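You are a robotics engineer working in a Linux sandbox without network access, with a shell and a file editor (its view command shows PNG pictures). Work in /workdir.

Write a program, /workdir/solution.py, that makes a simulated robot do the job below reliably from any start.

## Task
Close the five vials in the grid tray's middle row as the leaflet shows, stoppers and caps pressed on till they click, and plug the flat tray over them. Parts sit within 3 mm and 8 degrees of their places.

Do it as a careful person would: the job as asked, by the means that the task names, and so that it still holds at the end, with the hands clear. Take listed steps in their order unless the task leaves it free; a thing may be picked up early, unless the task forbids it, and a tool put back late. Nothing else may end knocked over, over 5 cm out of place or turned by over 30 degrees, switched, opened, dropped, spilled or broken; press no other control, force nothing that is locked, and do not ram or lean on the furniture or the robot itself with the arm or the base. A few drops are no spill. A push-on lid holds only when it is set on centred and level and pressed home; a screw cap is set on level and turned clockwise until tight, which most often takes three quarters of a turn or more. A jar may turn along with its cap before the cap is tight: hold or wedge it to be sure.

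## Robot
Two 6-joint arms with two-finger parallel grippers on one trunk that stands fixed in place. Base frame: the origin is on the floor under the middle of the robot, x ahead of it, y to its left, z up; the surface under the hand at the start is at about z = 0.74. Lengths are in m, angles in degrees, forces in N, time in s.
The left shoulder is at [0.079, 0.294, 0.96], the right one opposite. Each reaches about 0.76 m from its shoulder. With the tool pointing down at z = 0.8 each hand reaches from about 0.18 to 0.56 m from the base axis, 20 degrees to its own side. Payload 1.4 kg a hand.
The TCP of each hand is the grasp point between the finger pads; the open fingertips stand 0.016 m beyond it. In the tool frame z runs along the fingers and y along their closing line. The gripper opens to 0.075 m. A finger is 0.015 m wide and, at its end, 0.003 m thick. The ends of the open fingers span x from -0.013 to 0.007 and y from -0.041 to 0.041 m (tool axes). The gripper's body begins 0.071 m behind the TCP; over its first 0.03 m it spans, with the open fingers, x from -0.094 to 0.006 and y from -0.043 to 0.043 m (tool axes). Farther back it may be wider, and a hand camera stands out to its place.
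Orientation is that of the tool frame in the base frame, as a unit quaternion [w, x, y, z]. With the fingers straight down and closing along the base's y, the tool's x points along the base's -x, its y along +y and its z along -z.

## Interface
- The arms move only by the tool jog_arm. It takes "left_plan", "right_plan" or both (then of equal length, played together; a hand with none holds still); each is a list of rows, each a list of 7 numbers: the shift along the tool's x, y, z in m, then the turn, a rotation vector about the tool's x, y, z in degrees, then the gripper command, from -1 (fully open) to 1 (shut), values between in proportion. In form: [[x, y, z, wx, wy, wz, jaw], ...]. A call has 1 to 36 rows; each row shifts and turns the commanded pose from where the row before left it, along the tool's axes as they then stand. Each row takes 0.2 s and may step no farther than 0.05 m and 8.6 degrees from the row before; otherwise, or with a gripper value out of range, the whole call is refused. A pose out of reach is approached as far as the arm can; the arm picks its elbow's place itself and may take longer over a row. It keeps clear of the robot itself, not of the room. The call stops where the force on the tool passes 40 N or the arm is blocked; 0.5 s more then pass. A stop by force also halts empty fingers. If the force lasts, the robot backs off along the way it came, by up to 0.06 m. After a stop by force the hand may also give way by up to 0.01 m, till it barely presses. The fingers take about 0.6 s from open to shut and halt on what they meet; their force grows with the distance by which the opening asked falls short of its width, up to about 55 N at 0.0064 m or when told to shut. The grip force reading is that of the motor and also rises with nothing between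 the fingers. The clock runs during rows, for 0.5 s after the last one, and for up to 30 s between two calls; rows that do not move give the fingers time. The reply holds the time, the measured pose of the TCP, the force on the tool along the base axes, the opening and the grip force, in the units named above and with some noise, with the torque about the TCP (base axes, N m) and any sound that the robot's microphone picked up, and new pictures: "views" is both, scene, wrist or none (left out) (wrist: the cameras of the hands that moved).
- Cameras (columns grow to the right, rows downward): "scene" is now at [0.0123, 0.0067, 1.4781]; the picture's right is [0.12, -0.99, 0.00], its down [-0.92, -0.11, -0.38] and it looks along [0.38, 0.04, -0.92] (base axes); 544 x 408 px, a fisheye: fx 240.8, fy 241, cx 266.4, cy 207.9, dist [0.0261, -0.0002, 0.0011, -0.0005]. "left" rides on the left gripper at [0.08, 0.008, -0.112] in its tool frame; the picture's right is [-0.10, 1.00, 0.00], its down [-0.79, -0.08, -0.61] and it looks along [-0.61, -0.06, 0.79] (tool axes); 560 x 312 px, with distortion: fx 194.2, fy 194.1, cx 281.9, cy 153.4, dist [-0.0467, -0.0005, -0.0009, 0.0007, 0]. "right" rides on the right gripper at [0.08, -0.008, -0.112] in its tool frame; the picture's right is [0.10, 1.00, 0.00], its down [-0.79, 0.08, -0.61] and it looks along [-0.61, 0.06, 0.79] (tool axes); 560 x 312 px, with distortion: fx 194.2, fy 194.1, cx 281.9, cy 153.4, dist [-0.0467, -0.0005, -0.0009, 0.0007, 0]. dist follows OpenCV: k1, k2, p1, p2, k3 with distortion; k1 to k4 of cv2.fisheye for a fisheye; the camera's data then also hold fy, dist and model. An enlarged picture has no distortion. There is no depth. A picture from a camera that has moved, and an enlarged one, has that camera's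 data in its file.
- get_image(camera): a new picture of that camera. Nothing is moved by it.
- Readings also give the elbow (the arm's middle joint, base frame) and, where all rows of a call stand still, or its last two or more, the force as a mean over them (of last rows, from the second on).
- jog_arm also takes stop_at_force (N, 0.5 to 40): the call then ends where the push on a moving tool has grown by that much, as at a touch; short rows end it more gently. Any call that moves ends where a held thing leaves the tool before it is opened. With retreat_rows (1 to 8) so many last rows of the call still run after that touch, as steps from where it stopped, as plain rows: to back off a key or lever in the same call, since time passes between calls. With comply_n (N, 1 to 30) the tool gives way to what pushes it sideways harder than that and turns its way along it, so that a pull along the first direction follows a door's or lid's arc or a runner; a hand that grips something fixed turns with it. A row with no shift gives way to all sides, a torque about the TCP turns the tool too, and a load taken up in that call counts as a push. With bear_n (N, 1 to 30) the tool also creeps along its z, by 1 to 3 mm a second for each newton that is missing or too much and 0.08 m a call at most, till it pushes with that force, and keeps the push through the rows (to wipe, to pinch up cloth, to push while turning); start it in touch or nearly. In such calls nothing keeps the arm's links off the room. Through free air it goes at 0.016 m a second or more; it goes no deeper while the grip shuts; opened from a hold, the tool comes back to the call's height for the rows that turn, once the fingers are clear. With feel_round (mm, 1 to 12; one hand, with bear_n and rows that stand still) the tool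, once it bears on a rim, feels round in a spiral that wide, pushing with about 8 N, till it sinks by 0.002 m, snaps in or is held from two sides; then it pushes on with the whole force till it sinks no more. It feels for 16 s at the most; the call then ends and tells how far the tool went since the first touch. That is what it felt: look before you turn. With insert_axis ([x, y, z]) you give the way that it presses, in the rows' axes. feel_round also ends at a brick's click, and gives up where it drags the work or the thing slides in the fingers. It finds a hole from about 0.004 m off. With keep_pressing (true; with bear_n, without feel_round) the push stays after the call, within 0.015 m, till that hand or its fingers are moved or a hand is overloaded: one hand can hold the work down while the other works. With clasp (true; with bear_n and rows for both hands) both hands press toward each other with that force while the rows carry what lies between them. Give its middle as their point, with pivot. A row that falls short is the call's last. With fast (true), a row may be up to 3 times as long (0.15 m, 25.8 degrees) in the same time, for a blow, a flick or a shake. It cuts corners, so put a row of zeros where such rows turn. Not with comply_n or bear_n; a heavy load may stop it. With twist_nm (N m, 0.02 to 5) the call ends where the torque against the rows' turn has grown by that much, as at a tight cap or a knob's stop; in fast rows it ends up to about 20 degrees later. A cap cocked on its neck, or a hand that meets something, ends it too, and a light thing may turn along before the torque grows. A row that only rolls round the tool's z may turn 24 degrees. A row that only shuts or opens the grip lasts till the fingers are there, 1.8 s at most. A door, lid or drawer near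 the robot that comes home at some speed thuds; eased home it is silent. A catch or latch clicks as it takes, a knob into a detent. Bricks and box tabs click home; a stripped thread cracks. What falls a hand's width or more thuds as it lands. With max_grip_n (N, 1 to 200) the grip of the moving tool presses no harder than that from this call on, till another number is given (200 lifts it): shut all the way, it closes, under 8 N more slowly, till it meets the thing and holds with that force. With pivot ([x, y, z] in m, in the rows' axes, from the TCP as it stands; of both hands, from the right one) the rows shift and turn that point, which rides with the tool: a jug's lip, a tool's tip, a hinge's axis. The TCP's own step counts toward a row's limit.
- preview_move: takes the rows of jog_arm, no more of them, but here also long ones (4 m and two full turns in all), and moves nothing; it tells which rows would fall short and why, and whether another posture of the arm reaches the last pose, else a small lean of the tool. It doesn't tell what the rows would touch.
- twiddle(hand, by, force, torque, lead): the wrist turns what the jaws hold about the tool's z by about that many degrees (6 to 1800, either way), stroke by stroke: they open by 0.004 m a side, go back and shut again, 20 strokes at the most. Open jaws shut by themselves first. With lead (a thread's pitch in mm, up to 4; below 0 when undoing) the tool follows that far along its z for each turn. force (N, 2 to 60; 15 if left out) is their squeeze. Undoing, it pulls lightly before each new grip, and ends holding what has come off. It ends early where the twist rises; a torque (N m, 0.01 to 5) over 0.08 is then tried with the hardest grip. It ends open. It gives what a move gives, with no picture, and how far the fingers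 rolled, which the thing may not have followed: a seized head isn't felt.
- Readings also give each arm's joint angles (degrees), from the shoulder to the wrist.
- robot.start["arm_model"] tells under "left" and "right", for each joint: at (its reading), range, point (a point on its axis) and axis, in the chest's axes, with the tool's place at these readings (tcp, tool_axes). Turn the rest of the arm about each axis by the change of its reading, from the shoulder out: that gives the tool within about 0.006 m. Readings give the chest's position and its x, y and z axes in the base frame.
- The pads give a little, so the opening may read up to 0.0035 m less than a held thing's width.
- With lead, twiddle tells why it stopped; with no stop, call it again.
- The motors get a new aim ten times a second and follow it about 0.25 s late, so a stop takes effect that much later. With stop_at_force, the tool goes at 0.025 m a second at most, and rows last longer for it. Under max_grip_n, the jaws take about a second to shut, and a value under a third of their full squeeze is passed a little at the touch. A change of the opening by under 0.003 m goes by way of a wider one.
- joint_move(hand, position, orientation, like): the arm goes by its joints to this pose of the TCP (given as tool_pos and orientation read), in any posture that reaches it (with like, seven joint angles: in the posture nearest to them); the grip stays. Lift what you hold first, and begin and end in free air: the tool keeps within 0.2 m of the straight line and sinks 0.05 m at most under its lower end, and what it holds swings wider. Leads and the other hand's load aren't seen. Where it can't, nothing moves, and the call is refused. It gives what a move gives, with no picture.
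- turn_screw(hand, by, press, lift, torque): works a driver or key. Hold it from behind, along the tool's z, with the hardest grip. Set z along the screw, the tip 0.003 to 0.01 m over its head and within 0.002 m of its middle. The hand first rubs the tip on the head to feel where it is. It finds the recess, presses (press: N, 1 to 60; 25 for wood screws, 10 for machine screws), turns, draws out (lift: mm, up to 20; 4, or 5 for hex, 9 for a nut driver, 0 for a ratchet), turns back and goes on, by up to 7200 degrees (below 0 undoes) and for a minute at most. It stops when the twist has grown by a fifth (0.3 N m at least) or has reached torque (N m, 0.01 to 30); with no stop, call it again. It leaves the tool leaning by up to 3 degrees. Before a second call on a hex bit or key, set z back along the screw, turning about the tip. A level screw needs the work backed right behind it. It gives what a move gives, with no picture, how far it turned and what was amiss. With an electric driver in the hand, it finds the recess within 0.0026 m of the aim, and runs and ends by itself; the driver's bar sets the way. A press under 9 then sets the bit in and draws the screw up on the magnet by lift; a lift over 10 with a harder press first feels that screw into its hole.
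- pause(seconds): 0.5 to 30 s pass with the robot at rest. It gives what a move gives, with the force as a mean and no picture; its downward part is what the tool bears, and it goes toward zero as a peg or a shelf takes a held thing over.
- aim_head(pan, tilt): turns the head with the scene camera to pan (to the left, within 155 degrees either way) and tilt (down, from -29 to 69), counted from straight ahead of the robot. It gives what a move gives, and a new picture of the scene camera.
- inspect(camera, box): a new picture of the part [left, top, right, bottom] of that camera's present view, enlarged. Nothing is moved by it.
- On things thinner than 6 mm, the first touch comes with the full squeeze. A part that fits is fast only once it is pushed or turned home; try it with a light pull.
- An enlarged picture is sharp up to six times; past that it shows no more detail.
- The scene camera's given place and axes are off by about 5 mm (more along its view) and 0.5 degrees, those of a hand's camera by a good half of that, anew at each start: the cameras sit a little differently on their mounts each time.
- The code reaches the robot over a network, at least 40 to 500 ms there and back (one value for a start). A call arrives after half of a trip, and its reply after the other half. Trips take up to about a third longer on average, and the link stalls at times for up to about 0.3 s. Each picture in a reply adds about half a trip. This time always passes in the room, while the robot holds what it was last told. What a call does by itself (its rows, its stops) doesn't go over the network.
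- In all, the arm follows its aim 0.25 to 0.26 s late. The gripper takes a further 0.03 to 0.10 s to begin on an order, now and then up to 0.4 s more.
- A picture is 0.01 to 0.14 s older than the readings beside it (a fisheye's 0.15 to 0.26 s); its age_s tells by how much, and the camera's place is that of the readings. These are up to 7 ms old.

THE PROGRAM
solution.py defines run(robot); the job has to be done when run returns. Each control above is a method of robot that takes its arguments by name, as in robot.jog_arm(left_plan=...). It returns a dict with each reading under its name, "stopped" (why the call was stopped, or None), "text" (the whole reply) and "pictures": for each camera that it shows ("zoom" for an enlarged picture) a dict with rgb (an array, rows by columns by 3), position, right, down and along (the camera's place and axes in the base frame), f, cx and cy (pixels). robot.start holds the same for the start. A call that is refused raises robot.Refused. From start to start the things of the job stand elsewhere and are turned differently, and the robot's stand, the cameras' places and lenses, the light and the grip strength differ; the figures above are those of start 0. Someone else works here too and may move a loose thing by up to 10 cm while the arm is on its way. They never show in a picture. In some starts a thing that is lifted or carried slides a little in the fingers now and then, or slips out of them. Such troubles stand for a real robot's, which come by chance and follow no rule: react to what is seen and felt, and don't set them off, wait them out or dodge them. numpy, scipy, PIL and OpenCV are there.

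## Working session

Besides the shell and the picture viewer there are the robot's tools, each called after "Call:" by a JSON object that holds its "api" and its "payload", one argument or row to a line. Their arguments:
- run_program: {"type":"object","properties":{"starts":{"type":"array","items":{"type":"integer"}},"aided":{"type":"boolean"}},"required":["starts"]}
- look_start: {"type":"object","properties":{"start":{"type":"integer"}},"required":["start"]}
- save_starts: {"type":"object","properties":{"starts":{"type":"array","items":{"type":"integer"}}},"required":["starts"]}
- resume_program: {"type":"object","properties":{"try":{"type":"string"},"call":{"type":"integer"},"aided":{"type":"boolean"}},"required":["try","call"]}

Start 0 reads:
t: 0.0
left_tool_pos: [0.3478, 0.1901, 0.9629]
left_orientation: [0.004, 0.005, 1.0, 0.002]
left_ft_force: [-1.0, 0.3, 0.2]
left_wrist_torque: [0.02, 0.01, -0.02]
left_gripper_width: 0.0753
left_gripper_force: 0.0
left_joint angles: [18.5, 16.8, 0.0, 89.0, 73.9, 90.3, 17.9]
left_elbow: [0.1509, 0.269, 1.2124]
right_tool_pos: [0.313, -0.1174, 0.9636]
right_orientation: [0.002, -0.004, 1.0, 0.006]
right_ft_force: [-0.3, 0.0, 0.3]
right_wrist_torque: [-0.04, 0.01, -0.01]
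right_gripper_width: 0.0751
right_gripper_force: 0.0
right_joint angles: [31.4, 16.4, 0.0, 89.5, 73.6, 89.4, 30.9]
right_elbow: [0.1405, -0.2511, 1.2118]
chest position: [-0.0001, 0.0, 0.9598]
chest axes: [[1.0, 0.0, 0.0], [0.0, 1.0, 0.0], [0.0, 0.0, 1.0]]
head pan, tilt: [6.6, 67.6]
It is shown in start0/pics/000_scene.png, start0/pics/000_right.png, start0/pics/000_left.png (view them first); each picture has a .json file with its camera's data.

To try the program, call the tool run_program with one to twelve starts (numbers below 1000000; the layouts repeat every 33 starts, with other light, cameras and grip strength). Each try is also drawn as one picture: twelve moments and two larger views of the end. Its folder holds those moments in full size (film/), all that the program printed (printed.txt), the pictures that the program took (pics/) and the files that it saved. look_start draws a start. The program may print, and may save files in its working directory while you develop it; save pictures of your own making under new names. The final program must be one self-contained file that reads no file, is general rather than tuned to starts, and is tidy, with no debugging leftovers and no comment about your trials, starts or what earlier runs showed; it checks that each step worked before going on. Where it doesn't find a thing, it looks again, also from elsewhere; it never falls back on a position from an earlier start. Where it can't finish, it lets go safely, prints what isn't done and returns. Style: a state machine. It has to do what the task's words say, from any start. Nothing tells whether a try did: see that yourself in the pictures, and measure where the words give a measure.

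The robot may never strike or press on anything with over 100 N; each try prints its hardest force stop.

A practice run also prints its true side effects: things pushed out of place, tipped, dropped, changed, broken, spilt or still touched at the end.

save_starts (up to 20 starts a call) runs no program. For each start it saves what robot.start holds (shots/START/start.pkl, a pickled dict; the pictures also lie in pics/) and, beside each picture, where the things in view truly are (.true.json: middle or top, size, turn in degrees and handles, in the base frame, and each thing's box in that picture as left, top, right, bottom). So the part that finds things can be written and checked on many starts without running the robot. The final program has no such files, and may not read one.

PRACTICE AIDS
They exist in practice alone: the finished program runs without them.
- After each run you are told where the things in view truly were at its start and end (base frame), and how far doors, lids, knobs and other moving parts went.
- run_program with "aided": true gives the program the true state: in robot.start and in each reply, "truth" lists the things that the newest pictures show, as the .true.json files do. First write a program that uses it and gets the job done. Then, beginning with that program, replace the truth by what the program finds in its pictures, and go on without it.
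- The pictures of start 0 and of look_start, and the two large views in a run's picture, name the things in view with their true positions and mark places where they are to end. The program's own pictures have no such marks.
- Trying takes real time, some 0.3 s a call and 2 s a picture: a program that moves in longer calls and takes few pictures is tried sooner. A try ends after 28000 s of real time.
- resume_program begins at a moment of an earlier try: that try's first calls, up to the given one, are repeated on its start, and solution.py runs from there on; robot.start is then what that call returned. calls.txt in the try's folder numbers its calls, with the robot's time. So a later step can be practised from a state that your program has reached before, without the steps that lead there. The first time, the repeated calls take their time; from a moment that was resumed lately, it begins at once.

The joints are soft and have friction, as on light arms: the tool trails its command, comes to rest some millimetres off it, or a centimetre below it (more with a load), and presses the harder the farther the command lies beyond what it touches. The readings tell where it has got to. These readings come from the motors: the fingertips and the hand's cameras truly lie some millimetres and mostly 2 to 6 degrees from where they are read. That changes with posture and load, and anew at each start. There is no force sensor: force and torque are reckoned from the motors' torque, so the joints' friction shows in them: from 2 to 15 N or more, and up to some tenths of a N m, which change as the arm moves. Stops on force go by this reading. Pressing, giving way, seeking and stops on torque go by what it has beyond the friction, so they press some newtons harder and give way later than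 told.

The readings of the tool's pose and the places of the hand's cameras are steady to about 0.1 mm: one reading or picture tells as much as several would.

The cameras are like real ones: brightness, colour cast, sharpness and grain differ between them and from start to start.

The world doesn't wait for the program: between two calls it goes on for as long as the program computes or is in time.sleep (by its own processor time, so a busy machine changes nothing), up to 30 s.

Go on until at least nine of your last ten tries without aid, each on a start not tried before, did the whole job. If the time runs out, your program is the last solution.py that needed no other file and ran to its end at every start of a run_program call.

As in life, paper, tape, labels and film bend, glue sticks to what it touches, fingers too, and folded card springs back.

```bash
cd /workdir; ls -laR . | head -50; cat start0/pics/*.json; nproc; free -g; python3 --version; pip list 2>/dev/null | head -100
```

```text
.:
total 16
drwxr-xr-x  4 agent agent 4096 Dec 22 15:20 .
drwxr-xr-x 22 root  root  4096 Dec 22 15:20 ..
drwxr-xr-x  2 agent agent 4096 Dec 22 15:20 pics
drwxr-xr-x  3 agent agent 4096 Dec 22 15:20 start0

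./pics:
total 8
drwxr-xr-x 2 agent agent 4096 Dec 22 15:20 .
drwxr-xr-x 4 agent agent 4096 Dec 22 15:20 ..

./start0:
total 12
drwxr-xr-x 3 agent agent 4096 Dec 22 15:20 .
drwxr-xr-x 4 agent agent 4096 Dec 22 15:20 ..
drwxr-xr-x 2 agent agent 4096 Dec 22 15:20 pics

./start0/pics:
total 808
drwxr-xr-x 2 agent agent   4096 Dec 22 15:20 .
drwxr-xr-x 3 agent agent   4096 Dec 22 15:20 ..
-rw-r--r-- 1 agent agent    278 Jan  1  1970 000_left.json
-rw-r--r-- 1 agent agent 256607 Jan  1  1970 000_left.png
-rw-r--r-- 1 agent agent    278 Jan  1  1970 000_right.json
-rw-r--r-- 1 agent agent 251958 Jan  1  1970 000_right.png
-rw-r--r-- 1 agent agent    275 Jan  1  1970 000_scene.json
-rw-r--r-- 1 agent agent 291664 Jan  1  1970 000_scene.png
{"position": [0.2668, 0.1984, 1.0739], "right": [0.1083, 0.9942, 0.0044], "down": [0.7818, -0.0878, 0.6172], "along": [0.614, -0.0634, -0.7867], "f": 194.2, "cx": 281.9, "cy": 153.4, "fy": 194.1, "dist": [-0.0467, -0.0005, -0.0009, 0.0007, 0], "model": "radial", "age_s": 0.031}{"position": [0.2329, -0.1272, 1.0747], "right": [-0.1054, 0.9943, 0.0142], "down": [0.7843, 0.0743, 0.616], "along": [0.6115, 0.0761, -0.7876], "f": 194.2, "cx": 281.9, "cy": 153.4, "fy": 194.1, "dist": [-0.0467, -0.0005, -0.0009, 0.0007, 0], "model": "radial", "age_s": 0.023}{"position": [0.0123, 0.0067, 1.4781], "right": [0.1151, -0.9934, 0.0], "down": [-0.9185, -0.1064, -0.3809], "along": [0.3783, 0.0438, -0.9246], "f": 240.8, "cx": 266.4, "cy": 207.9, "fy": 241.0, "dist": [0.0261, -0.0002, 0.0011, -0.0005], "model": "fisheye", "age_s": 0.199}2
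               total        used        free      shared  buff/cache   available
Mem:               3           0           3           0           0           3
Swap:              0           0           0
Python 3.13.15
```

View /workdir/start0/pics/000_scene.png

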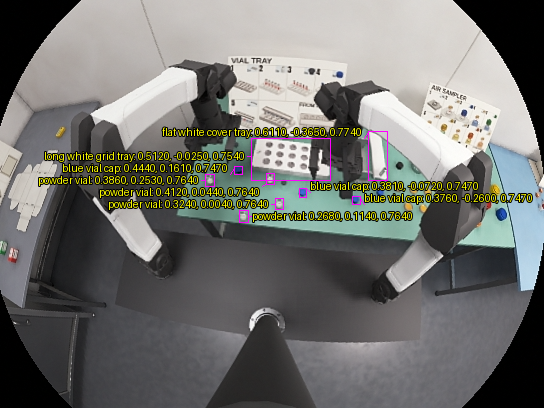

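View /workdir/start0/pics/000_right.png

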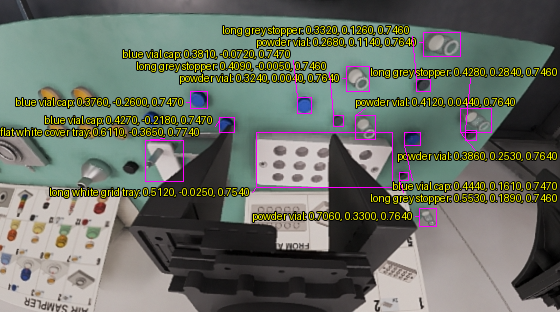

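View /workdir/start0/pics/000_left.png

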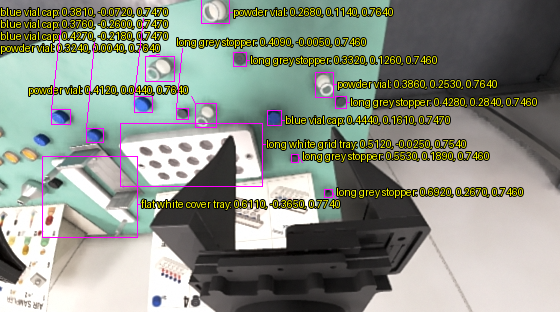

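Call:
{"api": "save_starts", "payload": {
  "starts": [0,1,2,3,4,5,6,7,8,9,10,11,12,13,14,15,16,17,18,19]
}}

```text
shots/0: start.pkl, pics/000_scene.true.json, pics/000_right.true.json, pics/000_left.true.json
shots/1: start.pkl, pics/000_scene.true.json, pics/000_right.true.json, pics/000_left.true.json
shots/2: start.pkl, pics/000_scene.true.json, pics/000_right.true.json, pics/000_left.true.json
shots/3: start.pkl, pics/000_scene.true.json, pics/000_right.true.json, pics/000_left.true.json
shots/4: start.pkl, pics/000_scene.true.json, pics/000_right.true.json, pics/000_left.true.json
shots/5: start.pkl, pics/000_scene.true.json, pics/000_right.true.json, pics/000_left.true.json
shots/6: start.pkl, pics/000_scene.true.json, pics/000_right.true.json, pics/000_left.true.json
shots/7: start.pkl, pics/000_scene.true.json, pics/000_right.true.json, pics/000_left.true.json
shots/8: start.pkl, pics/000_scene.true.json, pics/000_right.true.json, pics/000_left.true.json
shots/9: start.pkl, pics/000_scene.true.json, pics/000_right.true.json, pics/000_left.true.json
shots/10: start.pkl, pics/000_scene.true.json, pics/000_right.true.json, pics/000_left.true.json
shots/11: start.pkl, pics/000_scene.true.json, pics/000_right.true.json, pics/000_left.true.json
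shots/12: start.pkl, pics/000_scene.true.json, pics/000_right.true.json, pics/000_left.true.json
shots/13: start.pkl, pics/000_scene.true.json, pics/000_right.true.json, pics/000_left.true.json
shots/14: start.pkl, pics/000_scene.true.json, pics/000_right.true.json, pics/000_left.true.json
shots/15: start.pkl, pics/000_scene.true.json, pics/000_right.true.json, pics/000_left.true.json
shots/16: start.pkl, pics/000_scene.true.json, pics/000_right.true.json, pics/000_left.true.json
shots/17: start.pkl, pics/000_scene.true.json, pics/000_right.true.json, pics/000_left.true.json
shots/18: start.pkl, pics/000_scene.true.json, pics/000_right.true.json, pics/000_left.true.json
shots/19: start.pkl, pics/000_scene.true.json, pics/000_right.true.json, pics/000_left.true.json
```

Call:
{"api": "look_start", "payload": {
  "start": 1
}}

```text
t: 0.0
left_tool_pos: [0.3534, 0.1767, 0.9635]
left_orientation: [0.002, 0.005, 1.0, -0.005]
left_ft_force: [-0.4, 0.3, -0.1]
left_wrist_torque: [-0.04, -0.01, -0.01]
left_gripper_width: 0.0749
left_gripper_force: 0.1
left_joint angles: [20.0, 18.8, 0.0, 86.3, 74.4, 89.5, 19.4]
left_elbow: [0.1572, 0.2627, 1.2105]
right_tool_pos: [0.2715, -0.444, 0.9629]
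right_orientation: [-0.006, 0.004, 1.0, -0.002]
right_ft_force: [1.1, -0.1, 0.5]
right_wrist_torque: [0.0, 0.03, 0.01]
right_gripper_width: 0.075
right_gripper_force: 0.0
right_joint angles: [-29.2, 5.3, 0.0, 103.0, 72.2, 90.5, -28.7]
right_elbow: [0.0998, -0.3229, 1.2224]
chest position: [0.0001, 0.0003, 0.96]
chest axes: [[1.0, 0.0, 0.0], [0.0, 1.0, 0.0], [0.0, 0.0, 1.0]]
head pan, tilt: [13.8, 43.9]
pictures: runs/002_start1/pics/000_scene.png, runs/002_start1/pics/000_right.png, runs/002_start1/pics/000_left.png
```

```bash
cd /workdir; ls -R shots/0; cat shots/0/pics/000_scene.true.json; echo; python3 -c "
import pickle
d=pickle.load(open('shots/0/start.pkl','rb'))
for k,v in d.items():
    if k=='pictures':
        for c,p in v.items(): print(c,{a:(b if a!='rgb' else b.shape) for a,b in p.items()})
    else: print(k,':',v)
"; python3 -c "
import numpy, scipy, cv2, PIL
print(numpy.__version__, scipy.__version__, cv2.__version__, PIL.__version__)
import pkgutil
print([m.name for m in pkgutil.iter_modules() if 'site-packages' in str(m.module_finder)])
"; which gcc g++ cc
```

```text
shots/0:
pics
start.pkl

shots/0/pics:
000_left.json
000_left.png
000_left.true.json
000_right.json
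000_right.png
000_right.true.json
000_scene.json
000_scene.png
000_scene.true.json
{"time_s": 0.0, "things": [{"name": "long white grid tray", "centre": [0.512, -0.025, 0.754], "size": [0.274, 0.128, 0.028], "yaw": -92.0, "tilt": 0, "foot_top_z": [0.74, 0.768], "box": [251, 138, 330, 180]}, {"name": "powder vial", "centre": [0.706, 0.33, 0.764], "size": [0.025, 0.025, 0.048], "yaw": 165.0, "tilt": 0, "foot_top_z": [0.74, 0.788]}, {"name": "powder vial", "centre": [0.412, 0.044, 0.764], "size": [0.025, 0.025, 0.048], "yaw": -95.0, "tilt": 0, "foot_top_z": [0.74, 0.788], "box": [266, 173, 274, 184]}, {"name": "powder vial", "centre": [0.386, 0.253, 0.764], "size": [0.025, 0.025, 0.048], "yaw": -173.0, "tilt": 0, "foot_top_z": [0.74, 0.788], "box": [205, 174, 214, 186]}, {"name": "powder vial", "centre": [0.324, 0.004, 0.764], "size": [0.025, 0.025, 0.048], "yaw": -20.0, "tilt": 0, "foot_top_z": [0.74, 0.788], "box": [275, 198, 283, 209]}, {"name": "powder vial", "centre": [0.268, 0.114, 0.764], "size": [0.025, 0.025, 0.048], "yaw": -79.0, "tilt": 0, "foot_top_z": [0.74, 0.788], "box": [239, 210, 248, 222]}, {"name": "flat white cover tray", "centre": [0.611, -0.365, 0.774], "size": [0.274, 0.054, 0.069], "yaw": 180.0, "tilt": 180, "foot_top_z": [0.74, 0.809], "box": [368, 131, 387, 180]}, {"name": "long grey stopper", "centre": [0.409, -0.005, 0.746], "size": [0.019, 0.019, 0.013], "yaw": -143.0, "tilt": 0, "foot_top_z": [0.74, 0.753]}, {"name": "blue vial cap", "centre": [0.427, -0.218, 0.747], "size": [0.026, 0.026, 0.014], "yaw": 166.0, "tilt": 0, "foot_top_z": [0.74, 0.754]}, {"name": "long grey stopper", "centre": [0.692, 0.267, 0.746], "size": [0.019, 0.019, 0.013], "yaw": 32.0, "tilt": 0, "foot_top_z": [0.74, 0.753]}, {"name": "blue vial cap", "centre": [0.444, 0.161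, 0.747], "size": [0.026, 0.026, 0.014], "yaw": -4.0, "tilt": 0, "foot_top_z": [0.74, 0.754], "box": [234, 166, 242, 174]}, {"name": "long grey stopper", "centre": [0.428, 0.284, 0.746], "size": [0.019, 0.019, 0.013], "yaw": 117.0, "tilt": 0, "foot_top_z": [0.74, 0.753]}, {"name": "blue vial cap", "centre": [0.376, -0.26, 0.747], "size": [0.026, 0.026, 0.014], "yaw": 17.0, "tilt": 0, "foot_top_z": [0.74, 0.754], "box": [352, 196, 360, 204]}, {"name": "long grey stopper", "centre": [0.553, 0.189, 0.746], "size": [0.019, 0.019, 0.013], "yaw": -125.0, "tilt": 0, "foot_top_z": [0.74, 0.753]}, {"name": "blue vial cap", "centre": [0.381, -0.072, 0.747], "size": [0.026, 0.026, 0.014], "yaw": -97.0, "tilt": 0, "foot_top_z": [0.74, 0.754], "box": [299, 188, 306, 197]}, {"name": "long grey stopper", "centre": [0.332, 0.126, 0.746], "size": [0.019, 0.019, 0.013], "yaw": -82.0, "tilt": 0, "foot_top_z": [0.74, 0.753]}]}
stopped : None
text : t: 0.0
left_tool_pos: [0.3478, 0.1901, 0.9629]
left_orientation: [0.004, 0.005, 1.0, 0.002]
left_ft_force: [-1.0, 0.3, 0.2]
left_wrist_torque: [0.02, 0.01, -0.02]
left_gripper_width: 0.0753
left_gripper_force: 0.0
left_joint angles: [18.5, 16.8, 0.0, 89.0, 73.9, 90.3, 17.9]
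left_elbow: [0.1509, 0.269, 1.2124]
right_tool_pos: [0.313, -0.1174, 0.9636]
right_orientation: [0.002, -0.004, 1.0, 0.006]
right_ft_force: [-0.3, 0.0, 0.3]
right_wrist_torque: [-0.04, 0.01, -0.01]
right_gripper_width: 0.0751
right_gripper_force: 0.0
right_joint angles: [31.4, 16.4, 0.0, 89.5, 73.6, 89.4, 30.9]
right_elbow: [0.1405, -0.2511, 1.2118]
chest position: [-0.0001, 0.0, 0.9598]
chest axes: [[1.0, 0.0, 0.0], [0.0, 1.0, 0.0], [0.0, 0.0, 1.0]]
head pan, tilt: [6.6, 67.6]
t : 0.0
left_tool_pos : [0.3478, 0.1901, 0.9629]
left_orientation : [0.004, 0.005, 1.0, 0.002]
left_ft_force : [-1.0, 0.3, 0.2]
left_wrist_torque : [0.02, 0.01, -0.02]
left_gripper_width : 0.0753
left_gripper_force : 0.0
left_joint angles : [18.5, 16.8, 0.0, 89.0, 73.9, 90.3, 17.9]
left_elbow : [0.1509, 0.269, 1.2124]
right_tool_pos : [0.313, -0.1174, 0.9636]
right_orientation : [0.002, -0.004, 1.0, 0.006]
right_ft_force : [-0.3, 0.0, 0.3]
right_wrist_torque : [-0.04, 0.01, -0.01]
right_gripper_width : 0.0751
right_gripper_force : 0.0
right_joint angles : [31.4, 16.4, 0.0, 89.5, 73.6, 89.4, 30.9]
right_elbow : [0.1405, -0.2511, 1.2118]
chest position : [-0.0001, 0.0, 0.9598]
chest axes : [[1.0, 0.0, 0.0], [0.0, 1.0, 0.0], [0.0, 0.0, 1.0]]
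head pan, tilt : [6.6, 67.6]
scene {'position': array([0.0123, 0.0067, 1.4781]), 'right': array([ 0.1151, -0.9934,  0.    ]), 'down': array([-0.9185, -0.1064, -0.3809]), 'along': array([ 0.3783,  0.0438, -0.9246]), 'f': 240.8, 'cx': 266.4, 'cy': 207.9, 'fy': 241.0, 'dist': array([ 0.0261, -0.0002,  0.0011, -0.0005]), 'model': 'fisheye', 'age_s': 0.199, 'rgb': (408, 544, 3)}
right {'position': array([ 0.2329, -0.1272,  1.0747]), 'right': array([-0.1054,  0.9943,  0.0142]), 'down': array([0.7843, 0.0743, 0.616 ]), 'along': array([ 0.6115,  0.0761, -0.7876]), 'f': 194.2, 'cx': 281.9, 'cy': 153.4, 'fy': 194.1, 'dist': array([-0.0467, -0.0005, -0.0009,  0.0007,  0.    ]), 'model': 'radial', 'age_s': 0.023, 'rgb': (312, 560, 3)}
left {'position': array([0.2668, 0.1984, 1.0739]), 'right': array([0.1083, 0.9942, 0.0044]), 'down': array([ 0.7818, -0.0878,  0.6172]), 'along': array([ 0.614 , -0.0634, -0.7867]), 'f': 194.2, 'cx': 281.9, 'cy': 153.4, 'fy': 194.1, 'dist': array([-0.0467, -0.0005, -0.0009,  0.0007,  0.    ]), 'model': 'radial', 'age_s': 0.031, 'rgb': (312, 560, 3)}
arm_model : {'left': {'at': [18.54, 16.82, 0.0, 89.03, 73.86, 90.26, 17.94], 'range': [[-148.0, 173.0], [-88.0, 118.0], [0.0, 0.0], [2.0, 175.0], [-88.0, 88.0], [2.0, 178.0], [-118.0, 118.0]], 'point': [[0.06, 0.3, -0.0409], [0.079, 0.2936, 0.0], [0.079, 0.2936, 0.0], [0.1514, 0.2693, 0.2527], [0.3904, 0.1892, 0.2435], [0.4282, 0.1765, 0.1697], [0.391, 0.1892, 0.1342]], 'axis': [[0.0, 0.0, -1.0], [0.3179, 0.9481, 0.0], [0.0, 0.0, 0.0], [0.3179, 0.9481, 0.0], [0.3179, 0.9481, 0.0], [0.9481, -0.3179, 0.0051], [-0.0063, -0.0026, 1.0]], 'slides': [False, False, False, False, False, False, False], 'tcp': [0.3478, 0.19, 0.003], 'tool_axes': [[-0.9999, 0.0105, -0.0063], [0.0105, 0.9999, 0.0027], [0.0063, 0.0026, -1.0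]]}, 'right': {'at': [31.38, 16.36, 0.0, 89.49, 73.62, 89.44, 30.92], 'range': [[-148.0, 173.0], [-88.0, 118.0], [0.0, 0.0], [2.0, 175.0], [-88.0, 88.0], [2.0, 178.0], [-118.0, 118.0]], 'point': [[0.06, -0.3, -0.0409], [0.0771, -0.2896, 0.0], [0.0771, -0.2896, 0.0], [0.1405, -0.2508, 0.2533], [0.3558, -0.1196, 0.2441], [0.3901, -0.0987, 0.1705], [0.3564, -0.1188, 0.1348]], 'axis': [[0.0, 0.0, 1.0], [-0.5207, 0.8537, 0.0], [0.0, 0.0, 0.0], [-0.5207, 0.8537, 0.0], [-0.5207, 0.8537, 0.0], [-0.8537, -0.5207, -0.0092], [0.0028, 0.0131, -0.9999]], 'slides': [False, False, False, False, False, False, False], 'tcp': [0.3128, -0.1174, 0.0037], 'tool_axes': [[-1.0, -0.008, -0.0029], [-0.0081, 0.9999, 0.0131], [0.0028, 0.0131, -0.9999]]}}
2.3.5 1.16.1 4.12.0 12.3.0
['OpenGL', 'PIL', 'absl', 'etils', 'fsspec', 'glfw', 'importlib_resources', 'mujoco', 'numpy', 'scipy', 'typing_extensions', 'zipp']which: no gcc in (/usr/local/sbin:/usr/local/bin:/usr/sbin:/usr/bin:/sbin:/bin)
which: no g++ in (/usr/local/sbin:/usr/local/bin:/usr/sbin:/usr/bin:/sbin:/bin)
which: no cc in (/usr/local/sbin:/usr/local/bin:/usr/sbin:/usr/bin:/sbin:/bin)
```

View /workdir/runs/002_start1/pics/000_scene.png

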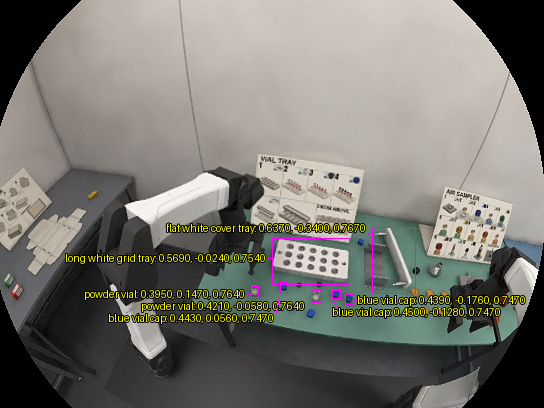

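```bash
cd /workdir; cat > solution.py <<'EOF'
import numpy as np, os, sys
def run(robot):
    print(os.getcwd(), os.listdir('.'), sys.version)
    print([a for a in dir(robot) if not a.startswith('_')])
    for t in robot.start.get('truth',[]): print(t)
    for box in ([250,150,370,240],[252,152,312,197],[305,158,365,203],[250,190,310,235],[300,195,360,240],[268,228,356,294],[360,220,440,300],[290,275,360,325]):
        r=robot.inspect(camera='scene',box=box)
        p=r['pictures']['zoom']
        print({k:(v if k!='rgb' else v.shape) for k,v in p.items()}, r.get('t'))
    print(r['text'])
EOF
python3 - <<'EOF'
import json,glob
for s in range(20):
    things={}
    for c in ('scene','left','right'):
        d=json.load(open(f'/workdir/shots/{s}/pics/000_{c}.true.json'))
        for t in d['things']:
            things[(t['name'],tuple(t['centre']))]=t
    print('== start',s, [k for k in d if k not in('things',)])
    for k in sorted(things):
        t=things[k]
        if 'tray' in t['name']: print('  ',t['name'],t['centre'],t['size'],t['yaw'],t['tilt'],t['foot_top_z'], {a:b for a,b in t.items() if a not in ('name','centre','size','yaw','tilt','foot_top_z','box')})
    for n in sorted(set(k[0] for k in things)):
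        if 'tray' in n: continue
        print('  ',n,[(t['centre'][0],t['centre'][1])+((t['tilt'],) if t['tilt'] else ()) for k,t in things.items() if k[0]==n])
EOF
```

```text
== start 0 ['time_s']
   flat white cover tray [0.611, -0.365, 0.774] [0.274, 0.054, 0.069] 180.0 180 [0.74, 0.809] {}
   long white grid tray [0.512, -0.025, 0.754] [0.274, 0.128, 0.028] -92.0 0 [0.74, 0.768] {}
   blue vial cap [(0.427, -0.218), (0.444, 0.161), (0.376, -0.26), (0.381, -0.072)]
   long grey stopper [(0.409, -0.005), (0.692, 0.267), (0.428, 0.284), (0.553, 0.189), (0.332, 0.126)]
   powder vial [(0.706, 0.33), (0.412, 0.044), (0.386, 0.253), (0.324, 0.004), (0.268, 0.114)]
== start 1 ['time_s']
   flat white cover tray [0.637, -0.34, 0.767] [0.274, 0.054, 0.069] -166.0 90 [0.74, 0.794] {}
   long white grid tray [0.569, -0.024, 0.754] [0.274, 0.128, 0.028] -90.0 0 [0.74, 0.768] {}
   blue vial cap [(0.45, -0.128), (0.707, -0.219), (0.443, 0.056), (0.439, -0.176)]
   long grey stopper [(0.458, 0.005), (0.47, 0.182), (0.369, 0.013), (0.475, -0.065), (0.577, 0.166)]
   powder vial [(0.621, 0.235), (0.395, 0.147), (0.654, 0.302), (0.421, -0.058), (0.438, 0.307)]
== start 2 ['time_s']
   flat white cover tray [0.64, -0.275, 0.779] [0.274, 0.054, 0.069] 0.0 0 [0.745, 0.814] {}
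   long white grid tray [0.618, 0.019, 0.754] [0.274, 0.128, 0.028] 90.0 0 [0.74, 0.768] {}
   blue vial cap [(0.518, 0.15), (0.668, -0.359), (0.492, -0.085), (0.464, -0.307)]
   long grey stopper [(0.435, 0.296), (0.367, 0.097), (0.395, 0.205), (0.571, 0.203), (0.432, 0.056)]
   powder vial [(0.518, 0.204), (0.493, 0.085), (0.498, -0.019), (0.442, 0.208), (0.452, 0.132)]
== start 3 ['time_s']
   flat white cover tray [0.655, -0.204, 0.779] [0.274, 0.054, 0.069] -130.0 3 [0.738, 0.82] {}
   long white grid tray [0.596, 0.073, 0.754] [0.274, 0.128, 0.028] -89.0 0 [0.74, 0.768] {}
   blue vial cap [(0.372, -0.166), (0.419, -0.079), (0.387, 0.099), (0.36, -0.035)]
   long grey stopper [(0.511, 0.354), (0.655, 0.264), (0.458, 0.03), (0.502, 0.205), (0.541, 0.277)]
   powder vial [(0.459, 0.278), (0.382, 0.282), (0.357, 0.362), (0.395, 0.219), (0.416, 0.164)]
== start 4 ['time_s']
   flat white cover tray [0.52, -0.264, 0.774] [0.274, 0.054, 0.069] -2.0 0 [0.74, 0.809] {}
   long white grid tray [0.531, 0.056, 0.754] [0.274, 0.128, 0.028] 94.0 0 [0.74, 0.768] {}
   blue vial cap [(0.392, -0.022), (0.329, 0.128), (0.311, -0.014), (0.343, 0.061)]
   long grey stopper [(0.464, 0.247), (0.421, 0.124), (0.426, 0.26), (0.428, -0.069), (0.535, 0.332)]
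   powder vial [(0.418, 0.342), (0.297, 0.387), (0.379, 0.258), (0.561, 0.39), (0.321, 0.254)]
== start 5 ['time_s']
   flat white cover tray [0.49, -0.225, 0.779] [0.274, 0.054, 0.069] 0.0 0 [0.745, 0.814] {}
   long white grid tray [0.478, 0.063, 0.754] [0.274, 0.128, 0.028] -91.0 0 [0.74, 0.768] {}
   blue vial cap [(0.3, -0.1), (0.244, -0.289), (0.252, 0.121), (0.281, -0.003)]
   long grey stopper [(0.466, 0.233), (0.512, 0.263), (0.242, 0.223), (0.428, 0.231), (0.359, 0.317)]
   powder vial [(0.293, 0.208), (0.252, 0.338), (0.285, 0.05), (0.357, 0.131), (0.363, 0.071)]
== start 6 ['time_s']
   flat white cover tray [0.58, -0.142, 0.779] [0.274, 0.054, 0.069] -172.0 0 [0.745, 0.814] {}
   long white grid tray [0.591, 0.09, 0.754] [0.274, 0.128, 0.028] -87.0 0 [0.74, 0.768] {}
   blue vial cap [(0.455, 0.101), (0.324, 0.153), (0.471, 0.002), (0.358, -0.115)]
   long grey stopper [(0.504, 0.419), (0.406, 0.223), (0.429, 0.298), (0.403, 0.149), (0.396, -0.049)]
   powder vial [(0.612, 0.31), (0.551, 0.329), (0.369, 0.322), (0.556, 0.274), (0.466, 0.169)]
== start 7 ['time_s']
   flat white cover tray [0.55, -0.261, 0.774] [0.274, 0.054, 0.069] -178.0 0 [0.74, 0.809] {}
   long white grid tray [0.534, 0.081, 0.754] [0.274, 0.128, 0.028] -93.0 0 [0.74, 0.768] {}
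   blue vial cap [(0.311, -0.037), (0.279, 0.039), (0.303, -0.134), (0.295, 0.171)]
   long grey stopper [(0.298, 0.236), (0.372, 0.374), (0.442, 0.3), (0.29, 0.323), (0.585, 0.36)]
   powder vial [(0.405, -0.026), (0.334, 0.331), (0.352, 0.193), (0.366, 0.259), (0.43, 0.2)]
== start 8 ['time_s']
   flat white cover tray [0.677, -0.104, 0.774] [0.274, 0.054, 0.069] 2.0 180 [0.74, 0.809] {}
   long white grid tray [0.607, 0.071, 0.754] [0.274, 0.128, 0.028] -90.0 0 [0.74, 0.768] {}
   blue vial cap [(0.403, 0.002), (0.481, -0.029), (0.448, -0.236), (0.425, -0.098)]
   long grey stopper [(0.644, 0.378), (0.511, 0.13), (0.447, 0.216), (0.55, 0.323), (0.495, 0.206)]
   powder vial [(0.524, 0.388), (0.35, 0.247), (0.539, 0.248), (0.419, 0.302), (0.34, 0.11)]
== start 9 ['time_s']
   flat white cover tray [0.48, -0.452, 0.781] [0.274, 0.054, 0.069] 10.0 164 [0.74, 0.821] {}
   long white grid tray [0.514, -0.08, 0.754] [0.274, 0.128, 0.028] 101.0 0 [0.74, 0.768] {}
   agar dish [(0.375, -0.525)]
   blue vial cap [(0.319, 0.223), (0.377, -0.147), (0.304, -0.236), (0.285, -0.065), (0.272, -0.116)]
   long grey stopper [(0.352, 0.143), (0.356, -0.075), (0.287, 0.022)]
   powder vial [(0.449, 0.241), (0.595, 0.191), (0.356, 0.048), (0.473, 0.158), (0.348, -0.006)]
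== start 10 ['time_s']
   flat white cover tray [0.562, -0.35, 0.78] [0.274, 0.054, 0.069] -14.0 2 [0.739, 0.82] {}
   long white grid tray [0.64, -0.067, 0.754] [0.274, 0.128, 0.028] -86.0 0 [0.74, 0.768] {}
   blue vial cap [(0.487, -0.218), (0.422, -0.457), (0.567, -0.248), (0.526, 0.011)]
   long grey stopper [(0.559, 0.211), (0.443, 0.049), (0.53, -0.175), (0.471, 0.14), (0.514, 0.054)]
   powder vial [(0.654, 0.267), (0.663, 0.141), (0.437, -0.034), (0.413, 0.172), (0.456, -0.121)]
== start 11 ['time_s']
   flat white cover tray [0.47, -0.296, 0.779] [0.274, 0.054, 0.069] -3.0 0 [0.744, 0.815] {}
   long white grid tray [0.52, -0.02, 0.754] [0.274, 0.128, 0.028] -90.0 0 [0.74, 0.768] {}
   blue vial cap [(0.329, -0.105), (0.406, -0.02), (0.378, -0.118), (0.338, -0.23)]
   long grey stopper [(0.533, 0.234), (0.428, 0.201), (0.336, 0.255), (0.303, 0.042), (0.368, -0.17)]
   powder vial [(0.544, 0.177), (0.558, 0.29), (0.383, 0.203), (0.376, 0.085), (0.336, 0.3)]
== start 12 ['time_s']
   flat white cover tray [0.59, -0.225, 0.779] [0.274, 0.054, 0.069] 0.0 0 [0.745, 0.814] {}
   long white grid tray [0.579, -0.013, 0.754] [0.274, 0.128, 0.028] 96.0 0 [0.74, 0.768] {}
   blue vial cap [(0.397, 0.273), (0.356, -0.115), (0.43, -0.119), (0.401, -0.227)]
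   long grey stopper [(0.434, 0.357), (0.431, -0.051), (0.631, 0.334), (0.346, 0.006), (0.458, 0.195)]
   powder vial [(0.603, 0.217), (0.444, 0.266), (0.408, -0.003), (0.613, 0.272), (0.631, 0.166)]
== start 13 ['time_s']
   flat white cover tray [0.632, -0.095, 0.779] [0.274, 0.054, 0.069] 170.0 0 [0.745, 0.814] {}
   long white grid tray [0.547, 0.131, 0.754] [0.274, 0.128, 0.028] -90.0 0 [0.74, 0.768] {}
   blue vial cap [(0.404, 0.278), (0.345, -0.036), (0.374, -0.104), (0.336, 0.266)]
   long grey stopper [(0.379, 0.217), (0.413, 0.115), (0.352, 0.33), (0.357, 0.093), (0.455, 0.154)]
   powder vial [(0.454, 0.418), (0.354, 0.39), (0.56, 0.409), (0.607, 0.307), (0.501, 0.316)]
== start 14 ['time_s']
   flat white cover tray [0.499, -0.271, 0.779] [0.274, 0.054, 0.069] 5.0 2 [0.739, 0.819] {}
   long white grid tray [0.593, -0.019, 0.754] [0.274, 0.128, 0.028] -90.0 0 [0.74, 0.768] {}
   blue vial cap [(0.446, -0.008), (0.322, 0.04), (0.613, -0.366), (0.662, -0.192)]
   long grey stopper [(0.401, 0.098), (0.468, -0.154), (0.497, 0.036), (0.529, 0.234), (0.436, -0.079)]
   powder vial [(0.43, 0.316), (0.583, 0.166), (0.342, 0.111), (0.436, 0.258), (0.373, -0.036)]
== start 15 ['time_s']
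   flat white cover tray [0.584, -0.153, 0.779] [0.274, 0.054, 0.069] -177.0 0 [0.745, 0.814] {}
   long white grid tray [0.59, 0.139, 0.754] [0.274, 0.128, 0.028] -85.0 0 [0.74, 0.768] {}
   blue vial cap [(0.657, -0.062), (0.36, 0.044), (0.341, 0.212), (0.414, 0.238)]
   long grey stopper [(0.437, 0.445), (0.349, 0.356), (0.551, -0.043), (0.358, -0.003), (0.422, 0.151)]
   powder vial [(0.48, 0.286), (0.471, 0.385), (0.463, 0.168), (0.361, 0.266), (0.422, 0.344)]
== start 16 ['time_s']
   flat white cover tray [0.685, -0.206, 0.767] [0.274, 0.054, 0.069] 170.0 90 [0.74, 0.794] {}
   long white grid tray [0.638, 0.008, 0.754] [0.274, 0.128, 0.028] -84.0 0 [0.74, 0.768] {}
   blue vial cap [(0.527, 0.017), (0.417, -0.27), (0.394, -0.083), (0.473, 0.12), (0.387, 0.117)]
   long grey stopper [(0.465, 0.279), (0.435, -0.041), (0.429, -0.135)]
   powder vial [(0.527, 0.244), (0.475, 0.182), (0.638, 0.183), (0.489, -0.03), (0.404, 0.225)]
== start 17 ['time_s']
   flat white cover tray [0.54, -0.175, 0.779] [0.274, 0.054, 0.069] 0.0 0 [0.745, 0.814] {}
   long white grid tray [0.54, 0.156, 0.754] [0.274, 0.128, 0.028] -87.0 0 [0.74, 0.768] {}
   blue vial cap [(0.353, -0.161), (0.332, -0.047), (0.31, 0.15), (0.532, -0.08)]
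   long grey stopper [(0.428, 0.363), (0.353, 0.266), (0.324, 0.205), (0.485, 0.377), (0.57, -0.029)]
   powder vial [(0.449, 0.429), (0.554, 0.353), (0.307, 0.345), (0.386, 0.198), (0.332, 0.068)]
== start 18 ['time_s']
   flat white cover tray [0.567, -0.211, 0.779] [0.274, 0.054, 0.069] 165.0 0 [0.745, 0.814] {}
   long white grid tray [0.51, 0.04, 0.754] [0.274, 0.128, 0.028] -93.0 0 [0.74, 0.768] {}
   blue vial cap [(0.324, 0.188), (0.342, 0.063), (0.369, -0.022), (0.394, -0.123)]
   long grey stopper [(0.322, 0.016), (0.274, 0.136), (0.389, 0.138), (0.612, 0.133), (0.277, 0.243)]
   powder vial [(0.611, 0.064), (0.38, 0.223), (0.381, 0.318), (0.521, 0.279), (0.501, 0.214)]
== start 19 ['time_s']
   flat white cover tray [0.563, -0.419, 0.774] [0.274, 0.054, 0.069] 175.0 0 [0.74, 0.809] {}
   long white grid tray [0.62, -0.07, 0.754] [0.274, 0.128, 0.028] -90.0 0 [0.74, 0.768] {}
   blue vial cap [(0.443, 0.016), (0.406, -0.094), (0.437, 0.072), (0.425, -0.219), (0.624, -0.241)]
   long grey stopper [(0.517, -0.1), (0.39, -0.173), (0.499, -0.147)]
   powder vial [(0.691, 0.165), (0.516, 0.018), (0.451, 0.186), (0.583, 0.261), (0.604, 0.184)]
```

Call:
{"api": "run_program", "payload": {
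  "starts": [1],
  "aided": true
}}

```text
start 1: the program ran to its end; ended at 1 s after 8 calls; force stops 0; side effects: none; picture: runs/003_start1/film.png
truly, at the start (base frame, m): long white grid tray middle [0.569, -0.024, 0.754], turned -90.0 degrees; powder vial middle [0.621, 0.235, 0.764], turned -11.0 degrees; powder vial middle [0.395, 0.147, 0.764], turned -109.0 degrees; powder vial middle [0.654, 0.302, 0.764], turned 175.0 degrees; powder vial middle [0.421, -0.058, 0.764], turned 81.0 degrees; powder vial middle [0.438, 0.307, 0.764], turned 167.0 degrees; flat white cover tray middle [0.637, -0.34, 0.767], turned -166.0 degrees; long grey stopper middle [0.458, 0.005, 0.746], turned 61.0 degrees; blue vial cap middle [0.45, -0.128, 0.747], turned 97.0 degrees; long grey stopper middle [0.47, 0.182, 0.746], turned -37.0 degrees; blue vial cap middle [0.707, -0.219, 0.747], turned 100.0 degrees; long grey stopper middle [0.369, 0.013, 0.746], turned 157.0 degrees; blue vial cap middle [0.443, 0.056, 0.747], turned -70.0 degrees; long grey stopper middle [0.475, -0.065, 0.746], turned -121.0 degrees; blue vial cap middle [0.439, -0.176, 0.747], turned -164.0 degrees; long grey stopper middle [0.577, 0.166, 0.746], turned -154.0 degrees
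truly, at the end (base frame, m): long white grid tray middle [0.569, -0.024, 0.754], turned -90.0 degrees; powder vial middle [0.621, 0.235, 0.764], turned -11.0 degrees; powder vial middle [0.395, 0.147, 0.764], turned -109.0 degrees; powder vial middle [0.654, 0.302, 0.764], turned 175.0 degrees; powder vial middle [0.421, -0.058, 0.764], turned 81.0 degrees; powder vial middle [0.438, 0.307, 0.764], turned 167.0 degrees; flat white cover tray middle [0.637, -0.34, 0.767], turned -166.0 degrees; long grey stopper middle [0.458, 0.005, 0.746], turned 61.0 degrees; blue vial cap middle [0.45, -0.128, 0.747], turned 97.0 degrees; long grey stopper middle [0.47, 0.182, 0.746], turned -37.0 degrees; blue vial cap middle [0.707, -0.219, 0.747], turned 100.0 degrees; long grey stopper middle [0.369, 0.013, 0.746], turned 157.0 degrees; blue vial cap middle [0.443, 0.056, 0.747], turned -70.0 degrees; long grey stopper middle [0.475, -0.065, 0.746], turned -121.0 degrees; blue vial cap middle [0.439, -0.176, 0.747], turned -164.0 degrees; long grey stopper middle [0.577, 0.166, 0.746], turned -154.0 degrees
13], 'yaw': -121.0, 'tilt': 0, 'foot_top_z': [0.74, 0.753]}
{'name': 'blue vial cap', 'centre': [0.439, -0.176, 0.747], 'size': [0.026, 0.026, 0.014], 'yaw': -164.0, 'tilt': 0, 'foot_top_z': [0.74, 0.754]}
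{'name': 'long grey stopper', 'centre': [0.577, 0.166, 0.746], 'size': [0.019, 0.019, 0.013], 'yaw': -154.0, 'tilt': 0, 'foot_top_z': [0.74, 0.753]}
{'position': array([0.0363, 0.0203, 1.5082]), 'right': array([ 0.2392, -0.971 ,  0.    ]), 'down': array([-0.6728, -0.1658, -0.721 ]), 'along': array([ 0.7   ,  0.1725, -0.693 ]), 'f': 1017.6, 'cx': 70.3, 'cy': 331.7, 'age_s': 0.181, 'rgb': (544, 544, 3)} None
{'position': array([0.0363, 0.0203, 1.5082]), 'right': array([ 0.2392, -0.971 ,  0.    ]), 'down': array([-0.6728, -0.1658, -0.721 ]), 'along': array([ 0.7   ,  0.1725, -0.693 ]), 'f': 2029.4, 'cx': 136.1, 'cy': 559.7, 'age_s': 0.204, 'rgb': (544, 544, 3)} None
{'position': array([0.0363, 0.0203, 1.5082]), 'right': array([ 0.2392, -0.971 ,  0.    ]), 'down': array([-0.6728, -0.1658, -0.721 ]), 'along': array([ 0.7   ,  0.1725, -0.693 ]), 'f': 1964.5, 'cx': -317.2, 'cy': 509.6, 'age_s': 0.204, 'rgb': (544, 544, 3)} None
{'position': array([0.0363, 0.0203, 1.5082]), 'right': array([ 0.2392, -0.971 ,  0.    ]), 'down': array([-0.6728, -0.1658, -0.721 ]), 'along': array([ 0.7   ,  0.1725, -0.693 ]), 'f': 2029.4, 'cx': 155.1, 'cy': 232.2, 'age_s': 0.193, 'rgb': (544, 544, 3)} None
{'position': array([0.0363, 0.0203, 1.5082]), 'right': array([ 0.2392, -0.971 ,  0.    ]), 'down': array([-0.6728, -0.1658, -0.721 ]), 'along': array([ 0.7   ,  0.1725, -0.693 ]), 'f': 2017.6, 'cx': -283.7, 'cy': 186.8, 'age_s': 0.183, 'rgb': (544, 544, 3)} None
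{'position': array([0.0363, 0.0203, 1.5082]), 'right': array([ 0.2392, -0.971 ,  0.    ]), 'down': array([-0.6728, -0.1658, -0.721 ]), 'along': array([ 0.7   ,  0.1725, -0.693 ]), 'f': 1364.4, 'cx': -9.4, 'cy': -50.9, 'age_s': 0.182, 'rgb': (544, 544, 3)} None
{'position': array([0.0363, 0.0203, 1.5082]), 'right': array([ 0.2392, -0.971 ,  0.    ]), 'down': array([-0.6728, -0.1658, -0.721 ]), 'along': array([ 0.7   ,  0.1725, -0.693 ]), 'f': 1075.3, 'cx': -438.9, 'cy': -16.9, 'age_s': 0.206, 'rgb': (544, 544, 3)} None
{'position': array([0.0363, 0.0203, 1.5082]), 'right': array([ 0.2392, -0.971 ,  0.    ]), 'down': array([-0.6728, -0.1658, -0.721 ]), 'along': array([ 0.7   ,  0.1725, -0.693 ]), 'f': 1590.7, 'cx': -160.0, 'cy': -395.6, 'age_s': 0.195, 'rgb': (544, 544, 3)} None
6.61 times; it has an f, cx and cy of its own
```

```bash
cd /workdir; ls -R runs/003_start1; head -5 runs/003_start1/printed.txt; cat runs/003_start1/calls.txt; python3 -c "
from PIL import Image
import glob
f=sorted(glob.glob('runs/003_start1/pics/*zoom*.png'))
ims=[Image.open(x) for x in f]
W=Image.new('RGB',(544*3,544*2))
for i,im in enumerate(ims[:6]): W.paste(im,(544*(i%3),544*(i//3)))
W.save('pics/a.png')
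W=Image.new('RGB',(544*2,544))
for i,im in enumerate(ims[6:]): W.paste(im,(544*(i%3),544*(i//3)))
W.save('pics/b.png')
"
```

```text
runs/003_start1:
calls.txt
film
film.png
pics
printed.txt
solution.py

runs/003_start1/film:
00_0s.png
01_0s.png
02_0s.png
03_0s.png
04_0s.png
05_0s.png
06_1s.png
07_1s.png
08_1s.png
09_1s.png
10_1s.png
11_1s.png

runs/003_start1/pics:
000_left.json
000_left.png
000_right.json
000_right.png
000_scene.json
000_scene.png
001_zoom.json
001_zoom.png
002_zoom.json
002_zoom.png
003_zoom.json
003_zoom.png
004_zoom.json
004_zoom.png
005_zoom.json
005_zoom.png
006_zoom.json
006_zoom.png
007_zoom.json
007_zoom.png
008_zoom.json
008_zoom.png
/workdir/runs/003_start1 ['.link', 'solution.py', 'printed.txt', 'pics'] 3.13.15 (main, Aug  5 2026, 12:25:43) [GCC 15.3.0]
['Refused', 'start']
{'name': 'long white grid tray', 'centre': [0.569, -0.024, 0.754], 'size': [0.274, 0.128, 0.028], 'yaw': -90.0, 'tilt': 0, 'foot_top_z': [0.74, 0.768]}
{'name': 'powder vial', 'centre': [0.621, 0.235, 0.764], 'size': [0.025, 0.025, 0.048], 'yaw': -11.0, 'tilt': 0, 'foot_top_z': [0.74, 0.788]}
{'name': 'powder vial', 'centre': [0.395, 0.147, 0.764], 'size': [0.025, 0.025, 0.048], 'yaw': -109.0, 'tilt': 0, 'foot_top_z': [0.74, 0.788]}
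1 0.0 s inspect
2 0.1 s inspect
3 0.2 s inspect
4 0.3 s inspect
5 0.4 s inspect
6 0.5 s inspect
7 0.6 s inspect
8 0.7 s inspect
```

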